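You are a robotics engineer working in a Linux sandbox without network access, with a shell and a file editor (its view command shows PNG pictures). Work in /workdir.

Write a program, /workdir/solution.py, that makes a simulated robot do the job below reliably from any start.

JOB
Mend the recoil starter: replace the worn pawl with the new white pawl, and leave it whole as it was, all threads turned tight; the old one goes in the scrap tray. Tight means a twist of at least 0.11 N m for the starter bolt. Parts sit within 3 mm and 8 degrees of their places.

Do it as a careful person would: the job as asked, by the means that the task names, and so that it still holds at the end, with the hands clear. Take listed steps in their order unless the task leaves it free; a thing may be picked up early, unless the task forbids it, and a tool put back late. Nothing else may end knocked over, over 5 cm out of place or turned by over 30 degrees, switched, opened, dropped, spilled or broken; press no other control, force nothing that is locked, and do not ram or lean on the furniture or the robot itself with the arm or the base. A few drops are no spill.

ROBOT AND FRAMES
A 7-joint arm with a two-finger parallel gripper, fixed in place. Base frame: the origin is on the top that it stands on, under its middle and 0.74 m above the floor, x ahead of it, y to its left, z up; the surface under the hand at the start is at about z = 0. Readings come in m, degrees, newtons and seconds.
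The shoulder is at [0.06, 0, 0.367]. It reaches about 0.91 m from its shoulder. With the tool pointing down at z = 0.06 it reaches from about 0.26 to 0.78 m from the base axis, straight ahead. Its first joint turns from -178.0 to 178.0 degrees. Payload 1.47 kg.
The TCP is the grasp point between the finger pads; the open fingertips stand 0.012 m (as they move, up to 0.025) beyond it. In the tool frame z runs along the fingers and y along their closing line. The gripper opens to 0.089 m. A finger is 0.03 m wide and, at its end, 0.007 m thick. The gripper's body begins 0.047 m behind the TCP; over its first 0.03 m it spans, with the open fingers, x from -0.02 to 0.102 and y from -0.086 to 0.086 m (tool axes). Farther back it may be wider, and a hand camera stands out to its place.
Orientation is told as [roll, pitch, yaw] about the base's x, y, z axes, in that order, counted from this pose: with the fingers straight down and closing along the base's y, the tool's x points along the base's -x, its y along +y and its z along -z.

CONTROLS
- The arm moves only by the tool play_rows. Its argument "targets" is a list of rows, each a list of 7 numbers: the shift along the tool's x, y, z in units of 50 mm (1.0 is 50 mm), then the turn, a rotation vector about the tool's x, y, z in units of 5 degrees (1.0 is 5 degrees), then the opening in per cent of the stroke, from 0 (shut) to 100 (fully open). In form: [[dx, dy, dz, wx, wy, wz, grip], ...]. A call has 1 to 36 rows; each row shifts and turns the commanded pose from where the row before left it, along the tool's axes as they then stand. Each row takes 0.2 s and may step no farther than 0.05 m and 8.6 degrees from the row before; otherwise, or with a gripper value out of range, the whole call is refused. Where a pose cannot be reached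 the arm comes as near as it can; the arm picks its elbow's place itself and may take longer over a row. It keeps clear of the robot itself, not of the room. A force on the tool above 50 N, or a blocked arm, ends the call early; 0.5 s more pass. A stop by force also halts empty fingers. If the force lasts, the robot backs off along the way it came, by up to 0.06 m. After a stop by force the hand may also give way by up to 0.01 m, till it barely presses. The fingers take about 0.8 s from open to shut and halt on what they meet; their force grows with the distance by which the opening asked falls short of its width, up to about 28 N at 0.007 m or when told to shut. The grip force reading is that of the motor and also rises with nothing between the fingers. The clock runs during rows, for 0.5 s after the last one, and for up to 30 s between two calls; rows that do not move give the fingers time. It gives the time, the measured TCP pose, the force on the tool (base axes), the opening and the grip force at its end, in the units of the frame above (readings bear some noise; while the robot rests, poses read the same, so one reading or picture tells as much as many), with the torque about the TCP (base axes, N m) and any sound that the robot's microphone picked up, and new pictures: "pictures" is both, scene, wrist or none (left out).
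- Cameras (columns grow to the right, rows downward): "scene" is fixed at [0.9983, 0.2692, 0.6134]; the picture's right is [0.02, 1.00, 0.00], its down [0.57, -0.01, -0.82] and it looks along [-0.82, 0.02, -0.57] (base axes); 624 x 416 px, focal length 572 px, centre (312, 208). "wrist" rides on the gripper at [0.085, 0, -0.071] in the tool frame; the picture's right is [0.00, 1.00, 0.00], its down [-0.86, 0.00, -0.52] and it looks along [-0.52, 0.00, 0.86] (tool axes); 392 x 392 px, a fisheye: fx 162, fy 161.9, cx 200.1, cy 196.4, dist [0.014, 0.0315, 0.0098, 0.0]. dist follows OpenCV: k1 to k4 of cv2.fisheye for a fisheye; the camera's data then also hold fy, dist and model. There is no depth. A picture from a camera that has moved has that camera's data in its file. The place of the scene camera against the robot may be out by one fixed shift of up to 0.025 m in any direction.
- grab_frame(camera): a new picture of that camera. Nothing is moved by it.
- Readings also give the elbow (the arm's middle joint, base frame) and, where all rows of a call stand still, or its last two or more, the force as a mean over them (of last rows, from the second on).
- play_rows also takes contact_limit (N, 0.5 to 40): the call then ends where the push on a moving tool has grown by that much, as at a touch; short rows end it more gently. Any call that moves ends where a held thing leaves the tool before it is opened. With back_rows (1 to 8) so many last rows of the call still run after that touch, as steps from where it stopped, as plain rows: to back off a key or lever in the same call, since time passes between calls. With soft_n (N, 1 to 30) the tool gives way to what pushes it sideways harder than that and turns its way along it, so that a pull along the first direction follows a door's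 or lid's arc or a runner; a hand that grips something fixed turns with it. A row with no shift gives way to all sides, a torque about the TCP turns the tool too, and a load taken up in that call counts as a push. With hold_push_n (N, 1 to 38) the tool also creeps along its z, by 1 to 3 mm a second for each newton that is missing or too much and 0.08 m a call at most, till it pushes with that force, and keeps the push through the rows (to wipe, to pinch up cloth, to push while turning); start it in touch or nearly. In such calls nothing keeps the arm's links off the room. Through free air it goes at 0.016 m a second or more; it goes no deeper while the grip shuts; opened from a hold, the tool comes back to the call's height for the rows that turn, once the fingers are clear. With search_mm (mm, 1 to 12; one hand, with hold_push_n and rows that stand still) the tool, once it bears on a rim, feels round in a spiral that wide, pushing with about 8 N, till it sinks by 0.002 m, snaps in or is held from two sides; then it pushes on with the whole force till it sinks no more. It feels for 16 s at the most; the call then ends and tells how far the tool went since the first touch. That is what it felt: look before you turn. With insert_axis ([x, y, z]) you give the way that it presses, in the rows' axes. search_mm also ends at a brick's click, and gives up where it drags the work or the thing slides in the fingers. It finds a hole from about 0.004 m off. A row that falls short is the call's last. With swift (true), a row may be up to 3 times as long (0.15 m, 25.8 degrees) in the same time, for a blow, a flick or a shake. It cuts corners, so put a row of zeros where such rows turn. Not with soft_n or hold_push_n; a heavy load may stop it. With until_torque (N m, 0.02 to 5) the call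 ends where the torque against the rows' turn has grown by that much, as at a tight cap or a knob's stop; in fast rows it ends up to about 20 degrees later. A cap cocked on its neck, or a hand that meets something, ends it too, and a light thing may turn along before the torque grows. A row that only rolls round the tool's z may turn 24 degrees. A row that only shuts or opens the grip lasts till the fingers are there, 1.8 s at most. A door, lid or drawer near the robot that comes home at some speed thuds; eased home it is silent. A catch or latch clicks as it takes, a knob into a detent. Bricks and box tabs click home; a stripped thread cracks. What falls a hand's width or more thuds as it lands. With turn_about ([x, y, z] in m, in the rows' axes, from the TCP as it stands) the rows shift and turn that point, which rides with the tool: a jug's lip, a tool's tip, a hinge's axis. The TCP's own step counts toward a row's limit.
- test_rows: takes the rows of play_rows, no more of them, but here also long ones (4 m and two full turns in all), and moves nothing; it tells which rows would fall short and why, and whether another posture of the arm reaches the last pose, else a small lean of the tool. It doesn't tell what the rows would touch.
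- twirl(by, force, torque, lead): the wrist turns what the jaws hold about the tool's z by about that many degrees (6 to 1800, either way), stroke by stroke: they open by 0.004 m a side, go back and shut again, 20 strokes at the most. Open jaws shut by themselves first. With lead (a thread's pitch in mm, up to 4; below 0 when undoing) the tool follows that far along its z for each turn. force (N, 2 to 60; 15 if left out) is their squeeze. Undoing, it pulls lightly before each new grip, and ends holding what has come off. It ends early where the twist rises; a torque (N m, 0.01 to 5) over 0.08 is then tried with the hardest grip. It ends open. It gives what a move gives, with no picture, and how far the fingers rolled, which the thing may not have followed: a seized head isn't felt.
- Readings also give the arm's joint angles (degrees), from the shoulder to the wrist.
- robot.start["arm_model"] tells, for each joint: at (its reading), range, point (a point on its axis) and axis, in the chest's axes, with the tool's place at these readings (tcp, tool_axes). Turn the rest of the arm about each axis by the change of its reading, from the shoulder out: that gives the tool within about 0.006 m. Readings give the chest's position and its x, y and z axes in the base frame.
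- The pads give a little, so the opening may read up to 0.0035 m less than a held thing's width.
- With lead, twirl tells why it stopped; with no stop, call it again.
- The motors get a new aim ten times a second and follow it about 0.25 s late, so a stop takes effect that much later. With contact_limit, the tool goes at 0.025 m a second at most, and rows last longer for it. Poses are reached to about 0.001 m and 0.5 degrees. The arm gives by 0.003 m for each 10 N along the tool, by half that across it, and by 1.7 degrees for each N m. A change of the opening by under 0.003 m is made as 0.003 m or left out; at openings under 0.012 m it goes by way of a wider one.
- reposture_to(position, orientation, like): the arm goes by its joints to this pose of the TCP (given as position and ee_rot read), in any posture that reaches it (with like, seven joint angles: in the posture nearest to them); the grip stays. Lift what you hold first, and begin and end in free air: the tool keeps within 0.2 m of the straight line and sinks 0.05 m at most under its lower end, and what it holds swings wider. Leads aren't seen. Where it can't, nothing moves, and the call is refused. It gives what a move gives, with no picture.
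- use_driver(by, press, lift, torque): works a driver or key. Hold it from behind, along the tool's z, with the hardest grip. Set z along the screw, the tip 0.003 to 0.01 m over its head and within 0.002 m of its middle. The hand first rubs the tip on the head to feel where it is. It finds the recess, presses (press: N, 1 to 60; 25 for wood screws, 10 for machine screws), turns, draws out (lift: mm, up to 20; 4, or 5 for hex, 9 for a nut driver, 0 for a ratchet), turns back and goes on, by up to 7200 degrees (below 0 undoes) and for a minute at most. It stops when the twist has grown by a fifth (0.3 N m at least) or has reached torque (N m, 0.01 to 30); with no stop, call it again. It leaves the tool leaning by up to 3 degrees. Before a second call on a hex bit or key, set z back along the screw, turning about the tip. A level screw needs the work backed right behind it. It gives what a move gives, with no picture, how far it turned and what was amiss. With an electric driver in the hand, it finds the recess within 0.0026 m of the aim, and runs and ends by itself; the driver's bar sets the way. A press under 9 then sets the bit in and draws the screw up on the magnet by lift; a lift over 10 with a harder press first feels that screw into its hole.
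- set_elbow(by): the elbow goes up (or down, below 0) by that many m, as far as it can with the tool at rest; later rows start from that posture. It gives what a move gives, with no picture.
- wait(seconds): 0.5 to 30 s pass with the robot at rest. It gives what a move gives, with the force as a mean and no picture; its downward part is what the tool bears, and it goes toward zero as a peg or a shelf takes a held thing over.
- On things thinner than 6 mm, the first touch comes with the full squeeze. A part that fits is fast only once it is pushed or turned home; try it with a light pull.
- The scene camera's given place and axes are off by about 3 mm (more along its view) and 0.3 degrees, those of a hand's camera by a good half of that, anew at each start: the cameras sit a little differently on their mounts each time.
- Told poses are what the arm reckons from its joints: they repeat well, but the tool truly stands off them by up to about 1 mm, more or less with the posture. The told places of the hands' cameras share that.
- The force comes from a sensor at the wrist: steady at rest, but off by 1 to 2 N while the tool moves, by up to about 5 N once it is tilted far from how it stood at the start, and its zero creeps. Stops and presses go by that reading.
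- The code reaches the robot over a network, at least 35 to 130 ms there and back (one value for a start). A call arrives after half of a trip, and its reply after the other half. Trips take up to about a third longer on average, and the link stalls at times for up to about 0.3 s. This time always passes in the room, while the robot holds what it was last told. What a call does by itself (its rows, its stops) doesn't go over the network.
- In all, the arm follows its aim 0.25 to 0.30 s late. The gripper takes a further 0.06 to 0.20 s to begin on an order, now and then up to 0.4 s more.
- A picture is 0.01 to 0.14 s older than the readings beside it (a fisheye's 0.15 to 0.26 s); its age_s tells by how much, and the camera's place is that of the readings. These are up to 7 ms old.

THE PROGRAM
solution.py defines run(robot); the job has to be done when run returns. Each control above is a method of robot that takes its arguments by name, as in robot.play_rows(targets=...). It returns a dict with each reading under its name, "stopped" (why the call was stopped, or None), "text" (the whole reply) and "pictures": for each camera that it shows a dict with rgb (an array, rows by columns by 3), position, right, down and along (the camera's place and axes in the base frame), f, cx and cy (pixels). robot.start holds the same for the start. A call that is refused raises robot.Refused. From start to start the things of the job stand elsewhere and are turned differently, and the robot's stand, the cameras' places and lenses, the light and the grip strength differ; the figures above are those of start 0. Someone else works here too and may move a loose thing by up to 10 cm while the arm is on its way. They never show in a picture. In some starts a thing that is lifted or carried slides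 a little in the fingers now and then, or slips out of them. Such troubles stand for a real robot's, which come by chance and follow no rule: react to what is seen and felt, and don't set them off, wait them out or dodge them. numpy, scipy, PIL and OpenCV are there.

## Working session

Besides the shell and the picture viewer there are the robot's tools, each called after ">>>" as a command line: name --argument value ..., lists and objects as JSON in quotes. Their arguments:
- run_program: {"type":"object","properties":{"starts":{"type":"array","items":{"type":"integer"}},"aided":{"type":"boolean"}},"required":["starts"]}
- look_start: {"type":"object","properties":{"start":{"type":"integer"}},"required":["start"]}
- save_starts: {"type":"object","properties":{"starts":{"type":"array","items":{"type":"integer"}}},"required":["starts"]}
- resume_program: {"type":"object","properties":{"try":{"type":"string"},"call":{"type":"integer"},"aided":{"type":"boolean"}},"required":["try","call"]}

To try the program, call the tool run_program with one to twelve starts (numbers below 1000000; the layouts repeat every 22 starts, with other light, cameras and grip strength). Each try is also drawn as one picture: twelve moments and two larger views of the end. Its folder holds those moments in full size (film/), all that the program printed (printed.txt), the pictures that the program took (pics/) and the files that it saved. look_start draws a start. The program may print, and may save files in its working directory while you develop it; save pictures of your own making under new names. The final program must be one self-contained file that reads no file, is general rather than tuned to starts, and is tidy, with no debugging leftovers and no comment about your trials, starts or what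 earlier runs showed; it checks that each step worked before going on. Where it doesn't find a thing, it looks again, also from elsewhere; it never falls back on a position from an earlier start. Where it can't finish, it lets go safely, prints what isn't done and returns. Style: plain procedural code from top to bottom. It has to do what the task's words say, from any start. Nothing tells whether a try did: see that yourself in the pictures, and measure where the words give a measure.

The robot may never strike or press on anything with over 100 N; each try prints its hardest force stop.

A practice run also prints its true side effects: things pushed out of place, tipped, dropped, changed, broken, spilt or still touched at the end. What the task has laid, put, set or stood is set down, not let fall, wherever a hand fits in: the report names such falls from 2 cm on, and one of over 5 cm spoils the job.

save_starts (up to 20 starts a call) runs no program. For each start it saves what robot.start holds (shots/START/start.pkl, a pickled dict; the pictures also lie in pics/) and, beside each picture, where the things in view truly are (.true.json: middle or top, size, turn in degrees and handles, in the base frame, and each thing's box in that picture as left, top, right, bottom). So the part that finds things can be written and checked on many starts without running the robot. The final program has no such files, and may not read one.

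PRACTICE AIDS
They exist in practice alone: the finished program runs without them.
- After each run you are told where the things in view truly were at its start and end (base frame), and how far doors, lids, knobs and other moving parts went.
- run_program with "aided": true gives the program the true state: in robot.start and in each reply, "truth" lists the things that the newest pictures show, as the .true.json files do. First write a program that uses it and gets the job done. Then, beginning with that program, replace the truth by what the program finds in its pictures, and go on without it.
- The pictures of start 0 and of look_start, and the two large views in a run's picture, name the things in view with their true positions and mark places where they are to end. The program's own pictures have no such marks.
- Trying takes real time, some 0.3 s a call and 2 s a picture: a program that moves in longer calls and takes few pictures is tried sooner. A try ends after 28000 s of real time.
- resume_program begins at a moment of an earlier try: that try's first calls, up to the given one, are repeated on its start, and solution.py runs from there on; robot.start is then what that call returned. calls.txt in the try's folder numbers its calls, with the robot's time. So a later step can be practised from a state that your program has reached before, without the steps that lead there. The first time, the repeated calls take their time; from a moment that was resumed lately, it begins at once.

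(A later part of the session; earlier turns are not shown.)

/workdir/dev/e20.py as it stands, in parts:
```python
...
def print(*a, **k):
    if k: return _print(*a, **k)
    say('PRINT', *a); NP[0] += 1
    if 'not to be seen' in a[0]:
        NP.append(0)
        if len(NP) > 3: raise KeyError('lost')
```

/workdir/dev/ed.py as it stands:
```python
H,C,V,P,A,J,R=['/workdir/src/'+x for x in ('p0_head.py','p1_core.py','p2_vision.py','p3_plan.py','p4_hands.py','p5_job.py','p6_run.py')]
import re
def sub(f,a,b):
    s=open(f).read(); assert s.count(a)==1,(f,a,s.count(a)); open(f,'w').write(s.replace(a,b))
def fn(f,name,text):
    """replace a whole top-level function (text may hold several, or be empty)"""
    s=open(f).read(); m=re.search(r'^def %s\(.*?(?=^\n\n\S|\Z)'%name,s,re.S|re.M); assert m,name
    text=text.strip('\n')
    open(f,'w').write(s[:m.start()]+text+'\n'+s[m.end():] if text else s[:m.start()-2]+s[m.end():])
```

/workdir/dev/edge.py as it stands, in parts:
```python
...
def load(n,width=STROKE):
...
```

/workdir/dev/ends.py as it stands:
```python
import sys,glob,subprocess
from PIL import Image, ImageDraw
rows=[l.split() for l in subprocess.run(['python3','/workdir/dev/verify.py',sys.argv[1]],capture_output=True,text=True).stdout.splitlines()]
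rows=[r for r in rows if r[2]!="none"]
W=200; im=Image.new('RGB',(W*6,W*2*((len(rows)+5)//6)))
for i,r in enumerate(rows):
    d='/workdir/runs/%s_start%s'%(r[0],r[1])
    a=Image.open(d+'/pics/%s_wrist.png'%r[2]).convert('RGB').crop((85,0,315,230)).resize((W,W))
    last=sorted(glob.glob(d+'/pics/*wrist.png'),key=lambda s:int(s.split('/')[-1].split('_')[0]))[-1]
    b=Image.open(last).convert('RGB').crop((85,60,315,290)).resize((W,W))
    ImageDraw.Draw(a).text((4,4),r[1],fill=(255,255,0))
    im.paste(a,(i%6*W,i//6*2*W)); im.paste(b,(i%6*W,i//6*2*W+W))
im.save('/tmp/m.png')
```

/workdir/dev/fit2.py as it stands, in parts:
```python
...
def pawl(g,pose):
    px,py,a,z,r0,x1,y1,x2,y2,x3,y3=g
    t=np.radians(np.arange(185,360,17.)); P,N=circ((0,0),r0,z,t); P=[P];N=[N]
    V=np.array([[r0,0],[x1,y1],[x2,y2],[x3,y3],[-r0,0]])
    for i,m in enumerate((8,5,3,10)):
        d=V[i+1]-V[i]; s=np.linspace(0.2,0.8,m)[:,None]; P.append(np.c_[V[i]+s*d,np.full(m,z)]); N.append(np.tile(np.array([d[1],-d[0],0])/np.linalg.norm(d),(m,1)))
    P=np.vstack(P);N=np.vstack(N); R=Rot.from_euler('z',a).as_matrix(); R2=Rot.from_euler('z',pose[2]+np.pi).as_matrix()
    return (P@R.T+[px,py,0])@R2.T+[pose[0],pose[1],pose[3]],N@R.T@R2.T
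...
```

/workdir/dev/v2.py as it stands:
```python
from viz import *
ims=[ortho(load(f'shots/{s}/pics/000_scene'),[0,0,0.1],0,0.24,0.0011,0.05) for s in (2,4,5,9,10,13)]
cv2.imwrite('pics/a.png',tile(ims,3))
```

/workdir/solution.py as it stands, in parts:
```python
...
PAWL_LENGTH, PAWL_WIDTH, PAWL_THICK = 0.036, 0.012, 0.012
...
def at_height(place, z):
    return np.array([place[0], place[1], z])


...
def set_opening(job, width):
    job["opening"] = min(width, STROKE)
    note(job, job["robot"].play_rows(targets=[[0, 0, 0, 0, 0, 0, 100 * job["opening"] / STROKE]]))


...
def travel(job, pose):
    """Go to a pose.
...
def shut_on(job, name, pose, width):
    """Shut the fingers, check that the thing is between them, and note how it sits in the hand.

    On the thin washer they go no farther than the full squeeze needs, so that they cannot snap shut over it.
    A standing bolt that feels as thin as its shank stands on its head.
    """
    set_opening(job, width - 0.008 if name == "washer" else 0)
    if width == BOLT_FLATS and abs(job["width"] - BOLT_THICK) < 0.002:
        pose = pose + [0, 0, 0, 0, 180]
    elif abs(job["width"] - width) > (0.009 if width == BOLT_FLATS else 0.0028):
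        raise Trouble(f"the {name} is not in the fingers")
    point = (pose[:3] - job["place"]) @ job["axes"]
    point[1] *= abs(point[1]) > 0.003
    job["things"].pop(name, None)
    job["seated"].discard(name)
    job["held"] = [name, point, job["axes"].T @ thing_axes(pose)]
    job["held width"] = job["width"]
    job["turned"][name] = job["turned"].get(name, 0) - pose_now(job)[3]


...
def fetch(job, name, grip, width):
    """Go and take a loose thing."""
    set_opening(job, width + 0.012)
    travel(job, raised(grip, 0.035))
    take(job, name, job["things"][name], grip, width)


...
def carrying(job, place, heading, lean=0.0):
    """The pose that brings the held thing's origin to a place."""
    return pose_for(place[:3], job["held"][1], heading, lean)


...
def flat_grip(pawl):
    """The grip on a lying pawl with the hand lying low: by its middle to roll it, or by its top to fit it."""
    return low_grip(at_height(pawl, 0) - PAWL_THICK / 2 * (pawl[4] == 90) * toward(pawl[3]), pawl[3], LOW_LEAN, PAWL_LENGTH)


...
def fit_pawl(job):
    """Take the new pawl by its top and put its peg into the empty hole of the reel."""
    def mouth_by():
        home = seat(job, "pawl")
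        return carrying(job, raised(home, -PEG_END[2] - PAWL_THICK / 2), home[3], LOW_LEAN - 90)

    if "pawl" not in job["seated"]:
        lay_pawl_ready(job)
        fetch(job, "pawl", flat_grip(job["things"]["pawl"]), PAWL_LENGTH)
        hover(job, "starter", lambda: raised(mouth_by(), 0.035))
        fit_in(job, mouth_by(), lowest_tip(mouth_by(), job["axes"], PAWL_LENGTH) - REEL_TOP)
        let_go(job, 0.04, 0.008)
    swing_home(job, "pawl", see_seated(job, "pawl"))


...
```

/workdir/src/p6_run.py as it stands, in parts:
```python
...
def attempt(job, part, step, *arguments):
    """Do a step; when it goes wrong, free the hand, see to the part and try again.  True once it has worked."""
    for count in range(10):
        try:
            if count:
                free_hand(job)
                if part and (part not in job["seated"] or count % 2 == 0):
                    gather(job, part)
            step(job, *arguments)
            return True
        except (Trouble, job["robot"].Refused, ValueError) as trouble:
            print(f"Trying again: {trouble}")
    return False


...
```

View /tmp/a.png

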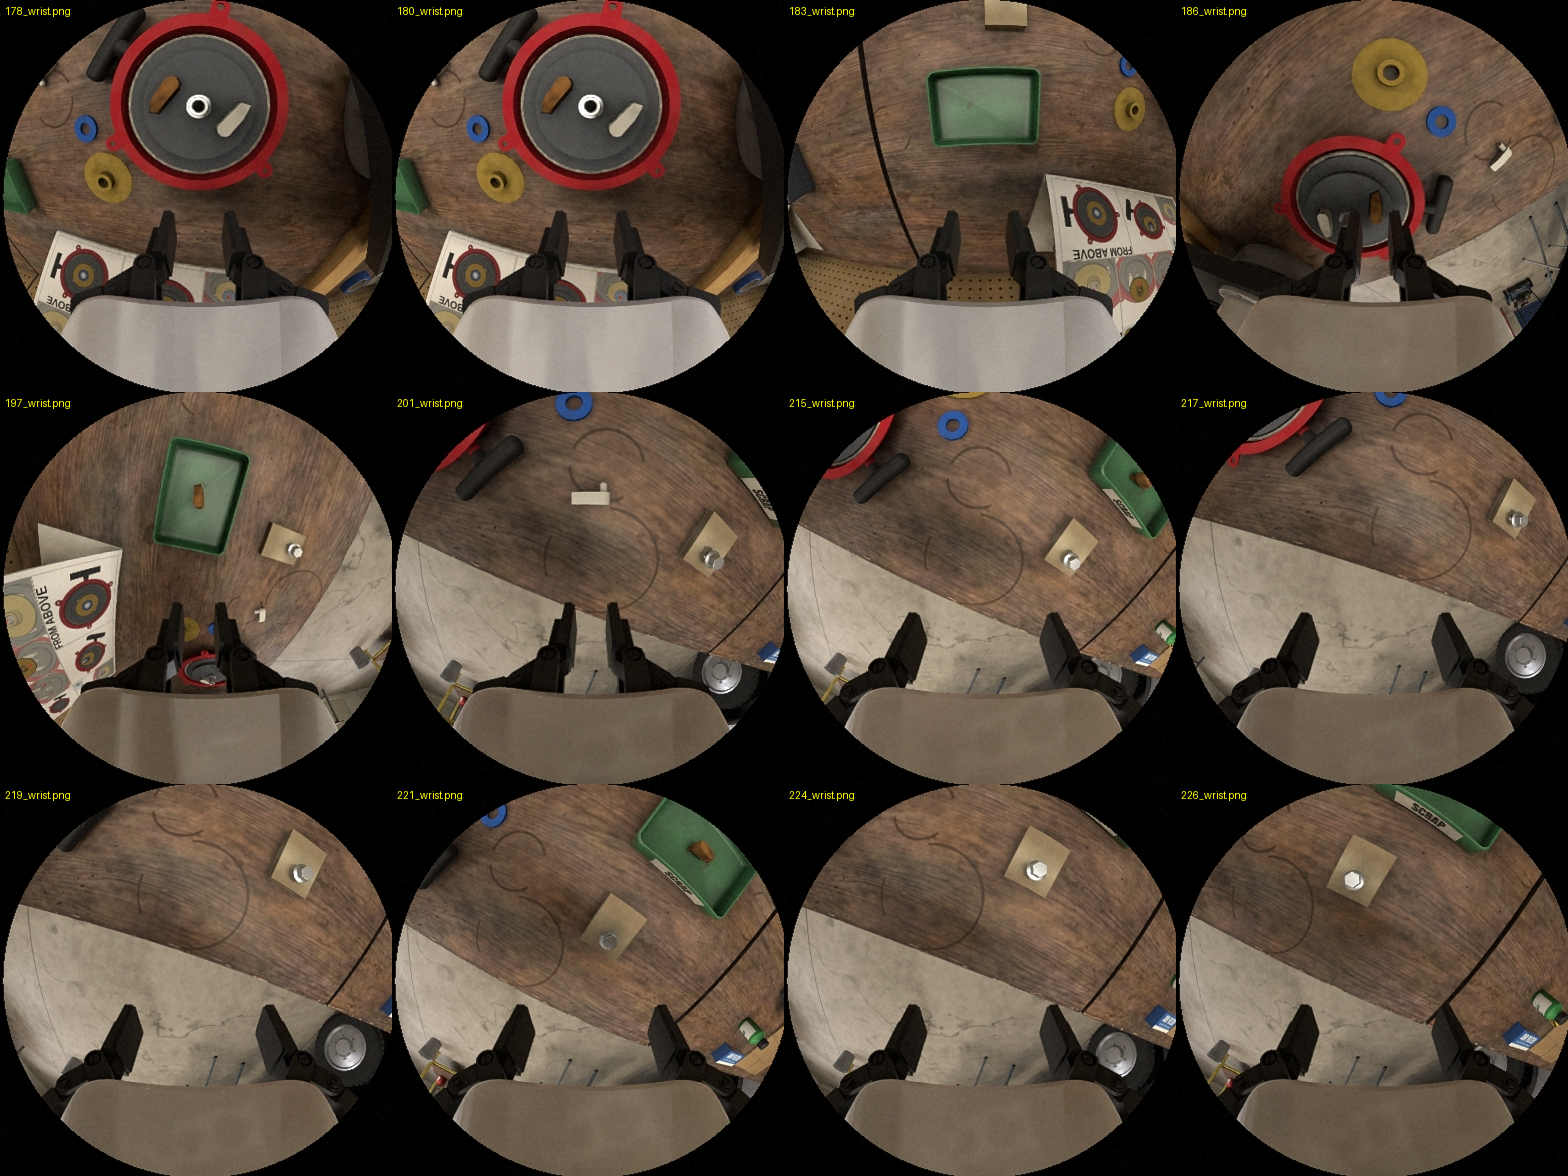

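```bash
cd /workdir && python3 - <<'EOF'
import json,numpy as np
for d,ns in (('082_start170',(201,215,217,219,221,224,226,228)),('081_start155',(280,294,296,298,300,302)),('081_start155',(200,214,216,218))):
    for n in ns:
        j=json.load(open('runs/%s/pics/%03d_wrist.json'%(d,n))); print(d,n,j['position'],j['along'],j['down'])
    print()
EOF
awk 'NR>150 && NR<182' runs/082_start170/calls.txt | tr '\n' ';'; ls runs/082_start170/film; grep -n "slipped" runs/0[4-8]*/printed.txt | grep -v "runs/0[67][0-9]" | sed 's/Trying again: //' | awk -F: '{print $3}' | sort | uniq -c | sort -rn | head
```

```text
082_start170 201 [0.3524, -0.3243, 0.1695] [-0.1635, -0.4911, -0.8556] [-0.2709, -0.8116, 0.5175]
082_start170 215 [0.377, -0.3228, 0.1997] [-0.142, -0.4965, -0.8563] [-0.2271, -0.8257, 0.5164]
082_start170 217 [0.3007, -0.3366, 0.1992] [-0.2137, -0.4719, -0.8553] [-0.3539, -0.7787, 0.518]
082_start170 219 [0.3506, -0.3963, 0.1988] [-0.2091, -0.4737, -0.8555] [-0.3482, -0.7814, 0.5178]
082_start170 221 [0.4554, -0.3583, 0.1993] [-0.111, -0.5031, -0.8571] [-0.184, -0.8372, 0.5151]
082_start170 224 [0.4056, -0.4178, 0.1991] [-0.1833, -0.483, -0.8563] [-0.3002, -0.8019, 0.5166]
082_start170 226 [0.481, -0.4305, 0.1993] [-0.1394, -0.4988, -0.8555] [-0.2272, -0.8248, 0.5179]
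082_start170 228 [0.229, -0.1132, 0.1987] [0.0961, -0.5075, -0.8563] [0.1649, -0.8403, 0.5165]

081_start155 280 [0.4274, 0.3619, 0.1692] [-0.255, 0.4471, -0.8573] [-0.428, 0.7429, 0.5147]
081_start155 294 [0.4296, 0.4052, 0.1993] [-0.4573, 0.2398, -0.8564] [-0.7602, 0.3943, 0.5164]
081_start155 296 [0.3803, 0.3461, 0.1982] [-0.4577, 0.2395, -0.8563] [-0.76, 0.3944, 0.5166]
081_start155 298 [0.4564, 0.3319, 0.1993] [-0.3272, 0.397, -0.8575] [-0.5546, 0.654, 0.5145]
081_start155 300 [0.4635, 0.2415, 0.1993] [-0.263, 0.4427, -0.8573] [-0.4448, 0.7328, 0.5149]
081_start155 302 [0.4631, 0.1631, 0.1993] [-0.0601, 0.5114, -0.8572] [-0.107, 0.8506, 0.515]

081_start155 200 [0.6205, 0.2869, 0.1682] [-0.2338, 0.459, -0.8571] [-0.3915, 0.7625, 0.5151]
081_start155 214 [0.4986, 0.2658, 0.1986] [0.1436, -0.4984, -0.855] [0.235, -0.8221, 0.5186]
081_start155 216 [0.4211, 0.2521, 0.1988] [0.1781, -0.4877, -0.8547] [0.2865, -0.8052, 0.5193]
081_start155 218 [0.4716, 0.1924, 0.1991] [0.2187, -0.4704, -0.855] [0.3607, -0.7751, 0.5187]

151 319.0 s grab_frame;152 320.4 s play_rows;153 326.1 s play_rows;154 326.1 s grab_frame;155 330.3 s play_rows;156 331.5 s play_rows;157 332.7 s play_rows;158 337.6 s play_rows;159 341.2 s play_rows;160 345.1 s play_rows;161 346.2 s play_rows;162 347.4 s play_rows;163 350.5 s play_rows;164 350.6 s grab_frame;165 355.3 s play_rows;166 356.3 s play_rows;167 356.4 s grab_frame;168 358.2 s play_rows;169 361.3 s play_rows;170 364.7 s play_rows;171 370.6 s play_rows;172 371.4 s play_rows;173 372.6 s play_rows;174 374.1 s play_rows;175 377.0 s play_rows;176 378.6 s play_rows;177 380.9 s play_rows;178 382.5 s play_rows;179 384.8 s play_rows;180 384.9 s grab_frame;181 386.9 s play_rows;00_0s.png
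01_84s.png
02_229s.png
03_450s.png
04_728s.png
05_916s.png
06_1236s.png
07_1449s.png
08_1636s.png
09_1768s.png
10_1954s.png
11_2023s.png
     13 the plate slipped from the fingers
      6 the pawl slipped from the fingers
      5 washer slipped from the fingers
      5 the washer slipped from the fingers
      5 pawl slipped from the fingers
      4 plate slipped from the fingers
      4 bolt slipped from the fingers
      2 the bolt slipped from the fingers
      1 the worn pawl slipped from the fingers
```

View /workdir/runs/082_start170/film.png

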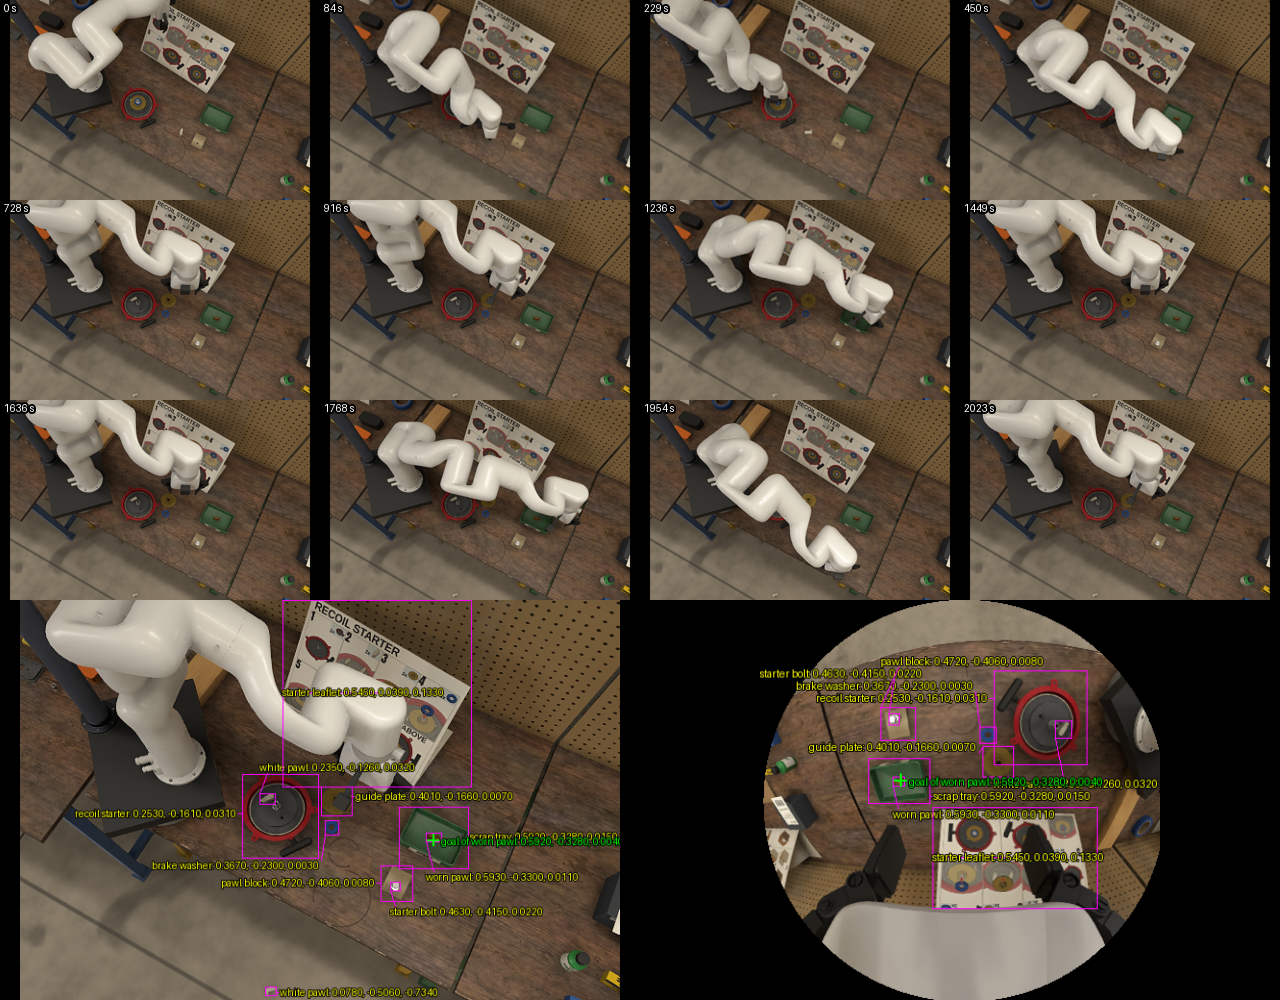

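```bash
cd /workdir && grep -l "pawl slipped" runs/*/printed.txt | tr '\n' ' '; python3 - <<'EOF'
exec(open('/workdir/dev/ed.py').read())
sub(A,'''    On the thin washer they go no farther than the full squeeze needs, so that they cannot snap shut over it.
''','''    On a wide thing they go no farther than the full squeeze needs, so that they cannot snap shut and flick it away.
''')
sub(A,'''set_opening(job, width - 0.008 if name == "washer" else 0)''','''set_opening(job, width - 0.008 if width > 0.03 else 0)''')
sub(J,'''    """Take the new pawl by its top and put its peg into the empty hole of the reel."""''','''    """Take the new pawl by its top, turn it peg down just above the bench, and put the peg into the reel's empty hole."""''')
sub(J,'''        fetch(job, "pawl", flat_grip(job["things"]["pawl"]), PAWL_LENGTH)
''','''        pawl = job["things"]["pawl"]
        fetch(job, "pawl", flat_grip(pawl), PAWL_LENGTH)
        travel(job, carrying(job, at_height(pawl, 0.035), pawl[3]))
''')
EOF
cat src/p*.py > solution.py; cp solution.py keep/v8.py; diff keep/v7.py solution.py; ./ck | tail -1
```

```text
runs/026_start0/printed.txt runs/027_start1/printed.txt runs/027_start11/printed.txt runs/027_start4/printed.txt runs/027_start7/printed.txt runs/027_start8/printed.txt runs/028_start7/printed.txt runs/029_start30/printed.txt runs/041_start55/printed.txt runs/043_start49/printed.txt runs/043_start54/printed.txt runs/047_start67/printed.txt runs/056_start94/printed.txt runs/057_start108/printed.txt runs/058_start108/printed.txt runs/065_start122/printed.txt runs/077_start2400/printed.txt runs/077_start2403/printed.txt runs/077_start2405/printed.txt runs/077_start2408/printed.txt runs/077_start2411/printed.txt runs/077_start2414/printed.txt runs/081_start155/printed.txt runs/082_start170/printed.txt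 1191c1191
<     On the thin washer they go no farther than the full squeeze needs, so that they cannot snap shut over it.
---
>     On a wide thing they go no farther than the full squeeze needs, so that they cannot snap shut and flick it away.
1194c1194
<     set_opening(job, width - 0.008 if name == "washer" else 0)
---
>     set_opening(job, width - 0.008 if width > 0.03 else 0)
1771c1771
<     """Take the new pawl by its top and put its peg into the empty hole of the reel."""
---
>     """Take the new pawl by its top, turn it peg down just above the bench, and put the peg into the reel's empty hole."""
1778c1778,1780
<         fetch(job, "pawl", flat_grip(job["things"]["pawl"]), PAWL_LENGTH)
---
>         pawl = job["things"]["pawl"]
>         fetch(job, "pawl", flat_grip(pawl), PAWL_LENGTH)
>         travel(job, carrying(job, at_height(pawl, 0.035), pawl[3]))
smoke ok
```

>>> run_program --starts '[170,155,49,94,67,122]'

```text
start 170: the program ran to its end; ended at 724 s after 340 calls; force stops 0; side effects: none; picture: runs/083_start170/film.png
truly, at the start (base frame, m): recoil starter middle [0.253, -0.161, 0.031], turned -80.0 degrees; white pawl middle [0.235, -0.126, 0.032], turned 100.0 degrees; white pawl middle [0.41, -0.34, 0.011], turned 152.0 degrees; guide plate middle [0.252, -0.153, 0.051], turned -80.0 degrees; brake washer middle [0.252, -0.153, 0.059], turned -80.0 degrees; starter bolt middle [0.252, -0.153, 0.057], turned -80.0 degrees; scrap top [0.592, -0.328, 0.004], turned -45.0 degrees; starter leaflet middle [0.545, 0.039, 0.133], turned -53.0 degrees
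truly, at the end (base frame, m): recoil starter middle [0.254, -0.162, 0.031], turned -80.0 degrees; guide plate middle [0.253, -0.154, 0.051], turned -80.0 degrees; brake washer middle [0.253, -0.154, 0.059], turned -81.0 degrees; starter bolt middle [0.252, -0.154, 0.057], turned 47.0 degrees; worn pawl middle [0.594, -0.33, 0.011], turned -120.0 degrees; scrap top [0.592, -0.328, 0.004], turned -45.0 degrees; starter leaflet middle [0.545, 0.039, 0.133], turned -53.0 degrees; pawl block middle [0.472, -0.406, 0.008], turned -45.0 degrees; scrap tray middle [0.592, -0.328, 0.015], turned -45.0 degrees
The bolt is tightened to 0.17 N m.
The starter is mended.

start 155: the program ran to its end; ended at 868 s after 439 calls; force stops 0; side effects: none; picture: runs/083_start155/film.png
truly, at the start (base frame, m): recoil starter middle [0.483, 0.21, 0.031], turned 112.0 degrees; white pawl middle [0.508, 0.18, 0.032], turned -68.0 degrees; white pawl middle [0.283, 0.196, 0.011], turned 94.0 degrees; guide plate middle [0.486, 0.203, 0.051], turned 112.0 degrees; brake washer middle [0.486, 0.203, 0.059], turned 112.0 degrees; starter bolt middle [0.486, 0.203, 0.057], turned 112.0 degrees; worn pawl middle [0.464, 0.225, 0.032], turned 112.0 degrees; scrap top [0.211, 0.287, 0.004], turned -28.0 degrees; scrap tray middle [0.211, 0.287, 0.015], turned -28.0 degrees; pawl block middle [0.079, 0.278, 0.008], turned 177.0 degrees; starter leaflet middle [0.471, -0.056, 0.133], turned 175.0 degrees
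truly, at the end (base frame, m): recoil starter middle [0.483, 0.211, 0.031], turned 108.0 degrees; white pawl middle [0.506, 0.179, 0.032], turned -72.0 degrees; guide plate middle [0.486, 0.203, 0.051], turned 108.0 degrees; brake washer middle [0.486, 0.203, 0.059], turned 109.0 degrees; starter bolt middle [0.486, 0.203, 0.057], turned -104.0 degrees; worn pawl middle [0.208, 0.283, 0.01], turned -27.0 degrees; scrap top [0.211, 0.287, 0.004], turned -28.0 degrees; starter leaflet middle [0.471, -0.056, 0.133], turned 175.0 degrees; scrap tray middle [0.211, 0.287, 0.015], turned -28.0 degrees; length of timber middle [0.765, -0.053, 0.019], turned -96.0 degrees
Trying again: the worn pawl slipped from the fingers
Trying again: the pawl lies askew
Trying again: the block is not where it seems to be
Trying again: the block is not where it seems to be
The bolt is tightened to 0.20 N m.
The starter is mended.

start 49: the program ran to its end; ended at 904 s after 417 calls; force stops 0; side effects: none; picture: runs/083_start49/film.png
truly, at the start (base frame, m): recoil starter middle [0.232, 0.251, 0.031], turned 1.0 degrees; white pawl middle [0.371, 0.406, 0.011], turned -60.0 degrees; guide plate middle [0.224, 0.251, 0.051], turned 1.0 degrees; brake washer middle [0.224, 0.251, 0.059], turned 1.0 degrees; starter bolt middle [0.224, 0.251, 0.057], turned 1.0 degrees; worn pawl middle [0.253, 0.263, 0.032], turned 1.0 degrees; scrap top [0.437, 0.547, 0.004], turned 35.0 degrees; pawl block middle [0.493, 0.416, 0.008], turned 35.0 degrees; scrap tray middle [0.437, 0.547, 0.015], turned 35.0 degrees; starter leaflet middle [0.123, 0.612, 0.133], turned 35.0 degrees
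truly, at the end (base frame, m): recoil starter middle [0.233, 0.252, 0.031], turned 3.0 degrees; white pawl middle [0.253, 0.265, 0.032], turned 5.0 degrees; guide plate middle [0.226, 0.252, 0.051], turned 2.0 degrees; brake washer middle [0.226, 0.252, 0.059], turned 2.0 degrees; starter bolt middle [0.225, 0.251, 0.057], turned 141.0 degrees; worn pawl middle [0.434, 0.543, 0.015], turned 145.0 degrees; scrap top [0.437, 0.547, 0.004], turned 35.0 degrees; pawl block middle [0.493, 0.416, 0.008], turned 35.0 degrees; starter leaflet middle [0.123, 0.612, 0.133], turned 35.0 degrees; scrap tray middle [0.437, 0.547, 0.015], turned 35.0 degrees
Trying again: the worn pawl slipped from the fingers
Trying again: the worn pawl is not in the fingers
Trying again: the pawl slipped from the fingers
The bolt is tightened to 0.17 N m.
The starter is mended.

start 94: the program ran to its end; ended at 780 s after 388 calls; force stops 0; side effects: none; picture: runs/083_start94/film.png
truly, at the start (base frame, m): recoil starter middle [0.295, 0.364, 0.031], turned -8.0 degrees; white pawl middle [0.256, 0.358, 0.032], turned 172.0 degrees; white pawl middle [0.602, 0.495, 0.011], turned 87.0 degrees; guide plate middle [0.287, 0.366, 0.051], turned -8.0 degrees; brake washer middle [0.287, 0.366, 0.059], turned -8.0 degrees; starter bolt middle [0.287, 0.366, 0.057], turned -8.0 degrees; scrap top [0.445, 0.586, 0.004], turned 37.0 degrees
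truly, at the end (base frame, m): recoil starter middle [0.295, 0.363, 0.031], turned -10.0 degrees; guide plate middle [0.287, 0.365, 0.051], turned -1.0 degrees; brake washer middle [0.287, 0.365, 0.059], turned -11.0 degrees; starter bolt middle [0.287, 0.365, 0.057], turned 79.0 degrees; worn pawl middle [0.447, 0.585, 0.011], turned -135.0 degrees; scrap top [0.445, 0.586, 0.004], turned 37.0 degrees; pawl block middle [0.504, 0.455, 0.008], turned 36.0 degrees; starter leaflet middle [0.007, 0.49, 0.133], turned 32.0 degrees; scrap tray middle [0.445, 0.586, 0.015], turned 37.0 degrees
Trying again: the plate slipped from the fingers
Trying again: the plate slipped from the fingers
The bolt is tightened to 0.20 N m.
The starter is mended.

start 67: the program ran to its end; ended at 916 s after 437 calls; force stops 0; side effects: none; picture: runs/083_start67/film.png
truly, at the start (base frame, m): recoil starter middle [0.483, 0.21, 0.031], turned 112.0 degrees; white pawl middle [0.283, 0.196, 0.011], turned 94.0 degrees; guide plate middle [0.486, 0.203, 0.051], turned 112.0 degrees; brake washer middle [0.486, 0.203, 0.059], turned 112.0 degrees; starter bolt middle [0.486, 0.203, 0.057], turned 112.0 degrees; worn pawl middle [0.464, 0.225, 0.032], turned 112.0 degrees; scrap top [0.211, 0.287, 0.004], turned -28.0 degrees; scrap tray middle [0.211, 0.287, 0.015], turned -28.0 degrees; pawl block middle [0.079, 0.278, 0.008], turned 177.0 degrees
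truly, at the end (base frame, m): recoil starter middle [0.482, 0.213, 0.031], turned 111.0 degrees; white pawl middle [0.463, 0.228, 0.032], turned 110.0 degrees; guide plate middle [0.484, 0.205, 0.051], turned 110.0 degrees; brake washer middle [0.485, 0.205, 0.059], turned 110.0 degrees; starter bolt middle [0.484, 0.205, 0.057], turned -71.0 degrees; worn pawl middle [0.221, 0.299, 0.01], turned -51.0 degrees; scrap top [0.211, 0.287, 0.004], turned -28.0 degrees; starter leaflet middle [0.471, -0.056, 0.133], turned 175.0 degrees; scrap tray middle [0.211, 0.287, 0.015], turned -28.0 degrees; length of timber middle [0.765, -0.053, 0.019], turned -96.0 degrees
Trying again: the plate slipped from the fingers
Trying again: the bolt slipped from the fingers
Trying again: the bolt is upside down
The bolt is tightened to 0.19 N m.
The starter is mended.

start 122: the program ran to its end; ended at 696 s after 333 calls; force stops 0; side effects: none; picture: runs/083_start122/film.png
truly, at the start (base frame, m): recoil starter middle [0.383, 0.119, 0.031], turned -14.0 degrees; white pawl middle [0.525, 0.012, 0.011], turned -130.0 degrees; guide plate middle [0.375, 0.121, 0.051], turned -14.0 degrees; brake washer middle [0.375, 0.121, 0.059], turned -14.0 degrees; starter bolt middle [0.375, 0.121, 0.057], turned -14.0 degrees; scrap top [0.671, 0.172, 0.004], turned -2.0 degrees; starter leaflet middle [0.334, 0.363, 0.133], turned -4.0 degrees; pawl block middle [0.636, 0.033, 0.008], turned -2.0 degrees; scrap tray middle [0.671, 0.172, 0.015], turned -2.0 degrees
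truly, at the end (base frame, m): recoil starter middle [0.384, 0.119, 0.031], turned -16.0 degrees; guide plate middle [0.376, 0.122, 0.051], turned -16.0 degrees; brake washer middle [0.376, 0.121, 0.059], turned -11.0 degrees; starter bolt middle [0.376, 0.121, 0.057], turned 101.0 degrees; worn pawl middle [0.669, 0.18, 0.01], turned 10.0 degrees; scrap top [0.671, 0.172, 0.004], turned -2.0 degrees; starter leaflet middle [0.334, 0.363, 0.133], turned -4.0 degrees; pawl block middle [0.636, 0.033, 0.008], turned -2.0 degrees; scrap tray middle [0.671, 0.172, 0.015], turned -2.0 degrees
Trying again: the washer slipped from the fingers
The bolt is tightened to 0.20 N m.
The starter is mended.
```

```bash
cd /workdir && cmp solution.py keep/v8.py && echo same; python3 dev/verify.py 083; python3 dev/ends.py 083 && cp /tmp/m.png /tmp/b.png; ./ck | tail -1
```

```text
same
083 122 241 0.82 0.6mm 0.1deg | 0.75 0.4mm -0.3deg
083 155 299 0.65 0.4mm 1.8deg | 0.76 0.6mm -0.2deg
083 170 249 0.70 0.3mm 0.6deg | 0.64 0.2mm -0.2deg
083 49 347 0.76 0.4mm 1.9deg | 0.80 0.1mm -0.3deg
083 67 260 0.74 0.6mm -0.4deg | 0.72 0.2mm 3.3deg
083 94 299 0.64 0.3mm 1.6deg | 0.75 0.4mm -0.1deg
smoke ok
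```

View /tmp/b.png

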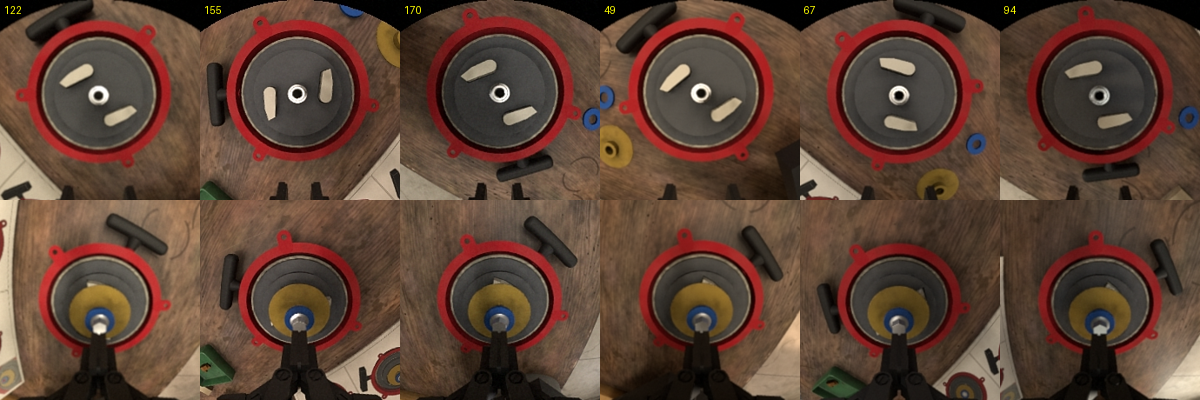

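>>> run_program --starts '[176,177,178,179,180,181,182,183,184,185,186]'

```text
start 176: the program ran to its end; ended at 756 s after 362 calls; force stops 0; side effects: none; picture: runs/084_start176/film.png
truly, at the start (base frame, m): recoil starter middle [0.244, 0.237, 0.031], turned 45.0 degrees; white pawl middle [0.332, 0.476, 0.011], turned 60.0 degrees; guide plate middle [0.238, 0.231, 0.051], turned 45.0 degrees; brake washer middle [0.238, 0.231, 0.059], turned 45.0 degrees; starter bolt middle [0.238, 0.231, 0.057], turned 45.0 degrees; scrap top [0.435, 0.513, 0.004], turned 36.0 degrees; starter leaflet middle [0.118, 0.499, 0.133], turned 38.0 degrees
truly, at the end (base frame, m): recoil starter middle [0.244, 0.237, 0.031], turned 47.0 degrees; guide plate middle [0.239, 0.232, 0.051], turned 47.0 degrees; brake washer middle [0.238, 0.231, 0.059], turned 47.0 degrees; starter bolt middle [0.238, 0.231, 0.057], turned 139.0 degrees; worn pawl middle [0.436, 0.515, 0.011], turned -35.0 degrees; scrap top [0.435, 0.513, 0.004], turned 36.0 degrees; starter leaflet middle [0.118, 0.499, 0.133], turned 38.0 degrees; pawl block middle [0.492, 0.381, 0.008], turned 35.0 degrees; scrap tray middle [0.435, 0.513, 0.015], turned 36.0 degrees
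Trying again: the pawl is not in the fingers
The bolt is tightened to 0.16 N m.
The starter is mended.

start 177: the program ran to its end; ended at 704 s after 347 calls; force stops 0; side effects: none; picture: runs/084_start177/film.png
truly, at the start (base frame, m): recoil starter middle [0.483, 0.21, 0.031], turned 112.0 degrees; white pawl middle [0.283, 0.196, 0.011], turned 94.0 degrees; guide plate middle [0.486, 0.203, 0.051], turned 112.0 degrees; brake washer middle [0.486, 0.203, 0.059], turned 112.0 degrees; starter bolt middle [0.486, 0.203, 0.057], turned 112.0 degrees; worn pawl middle [0.464, 0.225, 0.032], turned 112.0 degrees; scrap top [0.211, 0.287, 0.004], turned -28.0 degrees; starter leaflet middle [0.471, -0.056, 0.133], turned 175.0 degrees; scrap tray middle [0.211, 0.287, 0.015], turned -28.0 degrees; pawl block middle [0.079, 0.278, 0.008], turned 177.0 degrees
truly, at the end (base frame, m): recoil starter middle [0.484, 0.209, 0.031], turned 113.0 degrees; white pawl middle [0.465, 0.223, 0.032], turned 115.0 degrees; guide plate middle [0.487, 0.202, 0.051], turned 113.0 degrees; brake washer middle [0.487, 0.202, 0.059], turned 113.0 degrees; starter bolt middle [0.487, 0.202, 0.057], turned -129.0 degrees; worn pawl middle [0.212, 0.287, 0.011], turned -132.0 degrees; scrap top [0.211, 0.287, 0.004], turned -28.0 degrees; starter leaflet middle [0.471, -0.056, 0.133], turned 175.0 degrees; scrap tray middle [0.211, 0.287, 0.015], turned -28.0 degrees; length of timber middle [0.765, -0.053, 0.019], turned -96.0 degrees
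The bolt is tightened to 0.17 N m.
The starter is mended.

start 178: the program ran to its end; ended at 665 s after 313 calls; force stops 0; side effects: none; picture: runs/084_start178/film.png
truly, at the start (base frame, m): recoil starter middle [0.305, 0.154, 0.031], turned -7.0 degrees; white pawl middle [0.267, 0.148, 0.032], turned 173.0 degrees; white pawl middle [0.589, 0.101, 0.011], turned 150.0 degrees; guide plate middle [0.297, 0.156, 0.051], turned -7.0 degrees; brake washer middle [0.297, 0.156, 0.059], turned -7.0 degrees; starter bolt middle [0.297, 0.156, 0.057], turned -7.0 degrees; scrap top [0.598, 0.297, 0.004], turned 11.0 degrees; pawl block middle [0.596, 0.154, 0.008], turned 11.0 degrees; scrap tray middle [0.598, 0.297, 0.015], turned 11.0 degrees
truly, at the end (base frame, m): recoil starter middle [0.306, 0.156, 0.031], turned -8.0 degrees; white pawl middle [0.329, 0.165, 0.032], turned -9.0 degrees; guide plate middle [0.298, 0.158, 0.051], turned -9.0 degrees; brake washer middle [0.299, 0.157, 0.059], turned -9.0 degrees; starter bolt middle [0.298, 0.157, 0.057], turned 113.0 degrees; worn pawl middle [0.599, 0.298, 0.011], turned -58.0 degrees; scrap top [0.598, 0.297, 0.004], turned 11.0 degrees; starter leaflet middle [0.281, 0.461, 0.133], turned 27.0 degrees; pawl block middle [0.596, 0.154, 0.008], turned 11.0 degrees; scrap tray middle [0.598, 0.297, 0.015], turned 11.0 degrees
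The bolt is tightened to 0.18 N m.
The starter is mended.

start 179: the program ran to its end; ended at 666 s after 316 calls; force stops 0; side effects: none; picture: runs/084_start179/film.png
truly, at the start (base frame, m): recoil starter middle [0.409, 0.254, 0.031], turned 164.0 degrees; white pawl middle [0.37, 0.124, 0.011], turned 69.0 degrees; guide plate middle [0.417, 0.251, 0.051], turned 164.0 degrees; brake washer middle [0.417, 0.251, 0.059], turned 164.0 degrees; starter bolt middle [0.417, 0.251, 0.057], turned 164.0 degrees; worn pawl middle [0.386, 0.248, 0.032], turned 164.0 degrees; scrap top [0.182, 0.207, 0.004], turned 88.0 degrees; scrap tray middle [0.182, 0.207, 0.015], turned 88.0 degrees
truly, at the end (base frame, m): recoil starter middle [0.41, 0.255, 0.031], turned 164.0 degrees; white pawl middle [0.386, 0.249, 0.032], turned 162.0 degrees; guide plate middle [0.418, 0.253, 0.051], turned 163.0 degrees; brake washer middle [0.417, 0.253, 0.059], turned 164.0 degrees; starter bolt middle [0.418, 0.253, 0.057], turned -60.0 degrees; worn pawl middle [0.183, 0.197, 0.01], turned -147.0 degrees; scrap top [0.182, 0.207, 0.004], turned 88.0 degrees; scrap tray middle [0.182, 0.207, 0.015], turned 88.0 degrees; starter leaflet middle [0.39, -0.128, 0.133], turned 160.0 degrees; pawl block middle [0.077, 0.262, 0.008], turned 177.0 degrees
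The bolt is tightened to 0.17 N m.
The starter is mended.

start 180: the program ran to its end; ended at 801 s after 406 calls; force stops 0; side effects: none; picture: runs/084_start180/film.png
truly, at the start (base frame, m): recoil starter middle [0.284, 0.329, 0.031], turned 41.0 degrees; white pawl middle [0.264, 0.296, 0.032], turned -139.0 degrees; white pawl middle [0.428, 0.234, 0.011], turned 147.0 degrees; guide plate middle [0.277, 0.324, 0.051], turned 41.0 degrees; brake washer middle [0.277, 0.324, 0.059], turned 41.0 degrees; starter bolt middle [0.277, 0.324, 0.057], turned 41.0 degrees; scrap top [0.456, 0.524, 0.004], turned 34.0 degrees; pawl block middle [0.51, 0.391, 0.008], turned 34.0 degrees
truly, at the end (base frame, m): recoil starter middle [0.284, 0.332, 0.031], turned 41.0 degrees; guide plate middle [0.278, 0.327, 0.051], turned 40.0 degrees; brake washer middle [0.278, 0.327, 0.059], turned 12.0 degrees; starter bolt middle [0.278, 0.327, 0.057], turned 140.0 degrees; worn pawl middle [0.456, 0.526, 0.011], turned -38.0 degrees; scrap top [0.456, 0.524, 0.004], turned 34.0 degrees; pawl block middle [0.509, 0.391, 0.008], turned 34.0 degrees; scrap tray middle [0.456, 0.524, 0.015], turned 34.0 degrees; starter leaflet middle [0.007, 0.518, 0.133], turned 36.0 degrees
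Trying again: the washer slipped from the fingers
Trying again: the plate slipped from the fingers
Trying again: the plate is not in the fingers
Trying again: the washer slipped from the fingers
The bolt is tightened to 0.18 N m.
The starter is mended.

start 181: the program ran to its end; ended at 2068 s after 991 calls; force stops 0; side effects: none; picture: runs/084_start181/film.png
truly, at the start (base frame, m): recoil starter middle [0.232, 0.251, 0.031], turned 1.0 degrees; white pawl middle [0.371, 0.406, 0.011], turned -60.0 degrees; guide plate middle [0.224, 0.251, 0.051], turned 1.0 degrees; brake washer middle [0.224, 0.251, 0.059], turned 1.0 degrees; starter bolt middle [0.224, 0.251, 0.057], turned 1.0 degrees; scrap top [0.437, 0.547, 0.004], turned 35.0 degrees; pawl block middle [0.493, 0.416, 0.008], turned 35.0 degrees; scrap tray middle [0.437, 0.547, 0.015], turned 35.0 degrees; starter leaflet middle [0.123, 0.612, 0.133], turned 35.0 degrees
truly, at the end (base frame, m): recoil starter middle [0.232, 0.251, 0.031], turned 2.0 degrees; white pawl middle [0.195, 0.238, 0.032], turned -178.0 degrees; white pawl middle [0.199, 0.33, 0.006], turned 46.0 degrees; guide plate middle [0.406, 0.292, 0.007], turned -5.0 degrees; brake washer middle [0.303, 0.356, 0.003], turned -2.0 degrees; starter bolt middle [0.501, 0.406, 0.022], turned 13.0 degrees; worn pawl middle [0.43, 0.559, 0.01], turned 32.0 degrees; scrap top [0.437, 0.547, 0.004], turned 35.0 degrees; pawl block middle [0.494, 0.415, 0.008], turned 35.0 degrees; starter leaflet middle [0.123, 0.612, 0.133], turned 35.0 degrees; scrap tray middle [0.437, 0.547, 0.015], turned 35.0 degrees
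Trying again: the pawl is not in the fingers
Trying again: the pawl slipped from the fingers
Trying again: the pawl slipped from the fingers
Trying again: the pawl slipped from the fingers
Trying again: the pawl slipped from the fingers
Trying again: the pawl is not to be seen
Trying again: the pawl is not to be seen
Trying again: the fingers do not come down beside the pawl
Trying again: the pawl is not to be seen
Trying again: the pawl is not to be seen
Not done: fit the new pawl, put the plate back, put the washer back, put the bolt in, tighten the bolt

start 182: the program ran to its end; ended at 673 s after 329 calls; force stops 0; side effects: none; picture: runs/084_start182/film.png
truly, at the start (base frame, m): recoil starter middle [0.295, 0.364, 0.031], turned -8.0 degrees; white pawl middle [0.602, 0.495, 0.011], turned 87.0 degrees; guide plate middle [0.287, 0.366, 0.051], turned -8.0 degrees; brake washer middle [0.287, 0.366, 0.059], turned -8.0 degrees; starter bolt middle [0.287, 0.366, 0.057], turned -8.0 degrees; scrap top [0.445, 0.586, 0.004], turned 37.0 degrees; starter leaflet middle [0.007, 0.49, 0.133], turned 32.0 degrees
truly, at the end (base frame, m): recoil starter middle [0.295, 0.365, 0.031], turned -10.0 degrees; guide plate middle [0.288, 0.367, 0.051], turned -11.0 degrees; brake washer middle [0.288, 0.367, 0.059], turned -11.0 degrees; starter bolt middle [0.287, 0.367, 0.057], turned 78.0 degrees; worn pawl middle [0.457, 0.594, 0.01], turned -55.0 degrees; scrap top [0.445, 0.586, 0.004], turned 37.0 degrees; pawl block middle [0.505, 0.456, 0.008], turned 37.0 degrees; starter leaflet middle [0.007, 0.49, 0.133], turned 32.0 degrees; scrap tray middle [0.445, 0.586, 0.015], turned 37.0 degrees
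The bolt is tightened to 0.20 N m.
The starter is mended.

start 183: the program ran to its end; ended at 665 s after 323 calls; force stops 0; side effects: none; picture: runs/084_start183/film.png
truly, at the start (base frame, m): recoil starter middle [0.377, 0.257, 0.031], turned 35.0 degrees; white pawl middle [0.576, 0.325, 0.011], turned 83.0 degrees; guide plate middle [0.371, 0.252, 0.051], turned 35.0 degrees; brake washer middle [0.371, 0.252, 0.059], turned 35.0 degrees; starter bolt middle [0.371, 0.252, 0.057], turned 35.0 degrees; scrap top [0.497, 0.511, 0.004], turned 31.0 degrees; starter leaflet middle [0.038, 0.533, 0.133], turned 23.0 degrees
truly, at the end (base frame, m): recoil starter middle [0.379, 0.257, 0.031], turned 34.0 degrees; guide plate middle [0.372, 0.252, 0.051], turned 9.0 degrees; brake washer middle [0.373, 0.253, 0.059], turned -14.0 degrees; starter bolt middle [0.372, 0.252, 0.057], turned 122.0 degrees; worn pawl middle [0.499, 0.512, 0.011], turned -41.0 degrees; scrap top [0.497, 0.511, 0.004], turned 31.0 degrees; pawl block middle [0.543, 0.375, 0.008], turned 31.0 degrees; scrap tray middle [0.497, 0.511, 0.015], turned 31.0 degrees
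The bolt is tightened to 0.17 N m.
The starter is mended.

start 184: the program ran to its end; ended at 715 s after 348 calls; force stops 0; side effects: none; picture: runs/084_start184/film.png
truly, at the start (base frame, m): recoil starter middle [0.302, 0.331, 0.031], turned 31.0 degrees; white pawl middle [0.276, 0.302, 0.032], turned -149.0 degrees; white pawl middle [0.547, 0.359, 0.011], turned -172.0 degrees; guide plate middle [0.295, 0.327, 0.051], turned 31.0 degrees; brake washer middle [0.295, 0.327, 0.059], turned 31.0 degrees; starter bolt middle [0.295, 0.327, 0.057], turned 31.0 degrees; scrap top [0.43, 0.542, 0.004], turned 37.0 degrees; pawl block middle [0.491, 0.413, 0.008], turned 37.0 degrees; scrap tray middle [0.43, 0.542, 0.015], turned 37.0 degrees
truly, at the end (base frame, m): recoil starter middle [0.302, 0.331, 0.031], turned 30.0 degrees; white pawl middle [0.314, 0.351, 0.032], turned 30.0 degrees; guide plate middle [0.294, 0.327, 0.051], turned 30.0 degrees; brake washer middle [0.295, 0.327, 0.059], turned 28.0 degrees; starter bolt middle [0.295, 0.327, 0.057], turned 138.0 degrees; worn pawl middle [0.43, 0.543, 0.011], turned -32.0 degrees; scrap top [0.43, 0.542, 0.004], turned 37.0 degrees; pawl block middle [0.49, 0.413, 0.008], turned 37.0 degrees; scrap tray middle [0.43, 0.542, 0.015], turned 37.0 degrees; starter leaflet middle [-0.017, 0.468, 0.133], turned 26.0 degrees
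Trying again: the pawl is not in the fingers
The bolt is tightened to 0.17 N m.
The starter is mended.

start 185: the program ran to its end; ended at 697 s after 338 calls; force stops 0; side effects: none; picture: runs/084_start185/film.png
truly, at the start (base frame, m): recoil starter middle [0.028, -0.239, 0.031], turned -97.0 degrees; white pawl middle [0.098, -0.68, 0.011], turned 111.0 degrees; guide plate middle [0.029, -0.231, 0.051], turned -97.0 degrees; brake washer middle [0.029, -0.231, 0.059], turned -97.0 degrees; starter bolt middle [0.029, -0.231, 0.057], turned -97.0 degrees; scrap top [0.099, -0.51, 0.004], turned 1.0 degrees; starter leaflet middle [0.333, -0.37, 0.133], turned -97.0 degrees; scrap tray middle [0.099, -0.51, 0.015], turned 1.0 degrees; length of timber middle [0.332, 0.078, 0.019], turned -4.0 degrees
truly, at the end (base frame, m): recoil starter middle [0.027, -0.24, 0.031], turned -99.0 degrees; guide plate middle [0.028, -0.232, 0.051], turned -100.0 degrees; brake washer middle [0.028, -0.233, 0.059], turned -101.0 degrees; starter bolt middle [0.028, -0.232, 0.057], turned 40.0 degrees; worn pawl middle [0.099, -0.514, 0.011], turned 6.0 degrees; scrap top [0.099, -0.51, 0.004], turned 1.0 degrees; starter leaflet middle [0.333, -0.37, 0.133], turned -97.0 degrees; scrap tray middle [0.099, -0.51, 0.015], turned 1.0 degrees; pawl block middle [0.015, -0.615, 0.008], turned -91.0 degrees
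The bolt is tightened to 0.20 N m.
The starter is mended.

start 186: the program ran to its end; ended at 771 s after 353 calls; force stops 0; side effects: none; picture: runs/084_start186/film.png
truly, at the start (base frame, m): recoil starter middle [0.13, -0.223, 0.031], turned -48.0 degrees; white pawl middle [0.514, -0.603, 0.011], turned 73.0 degrees; guide plate middle [0.125, -0.217, 0.051], turned -48.0 degrees; brake washer middle [0.125, -0.217, 0.059], turned -48.0 degrees; starter bolt middle [0.125, -0.217, 0.057], turned -48.0 degrees; scrap top [0.372, -0.277, 0.004], turned 115.0 degrees
truly, at the end (base frame, m): recoil starter middle [0.127, -0.223, 0.031], turned -44.0 degrees; guide plate middle [0.122, -0.217, 0.051], turned -44.0 degrees; brake washer middle [0.121, -0.217, 0.059], turned -44.0 degrees; starter bolt middle [0.121, -0.217, 0.057], turned 73.0 degrees; worn pawl middle [0.371, -0.277, 0.011], turned 35.0 degrees; scrap top [0.372, -0.277, 0.004], turned 115.0 degrees; scrap tray middle [0.372, -0.277, 0.015], turned 115.0 degrees; pawl block middle [0.364, -0.52, 0.008], turned -59.0 degrees
Trying again: the pawl is not in the fingers
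The bolt is tightened to 0.17 N m.
The starter is mended.
```

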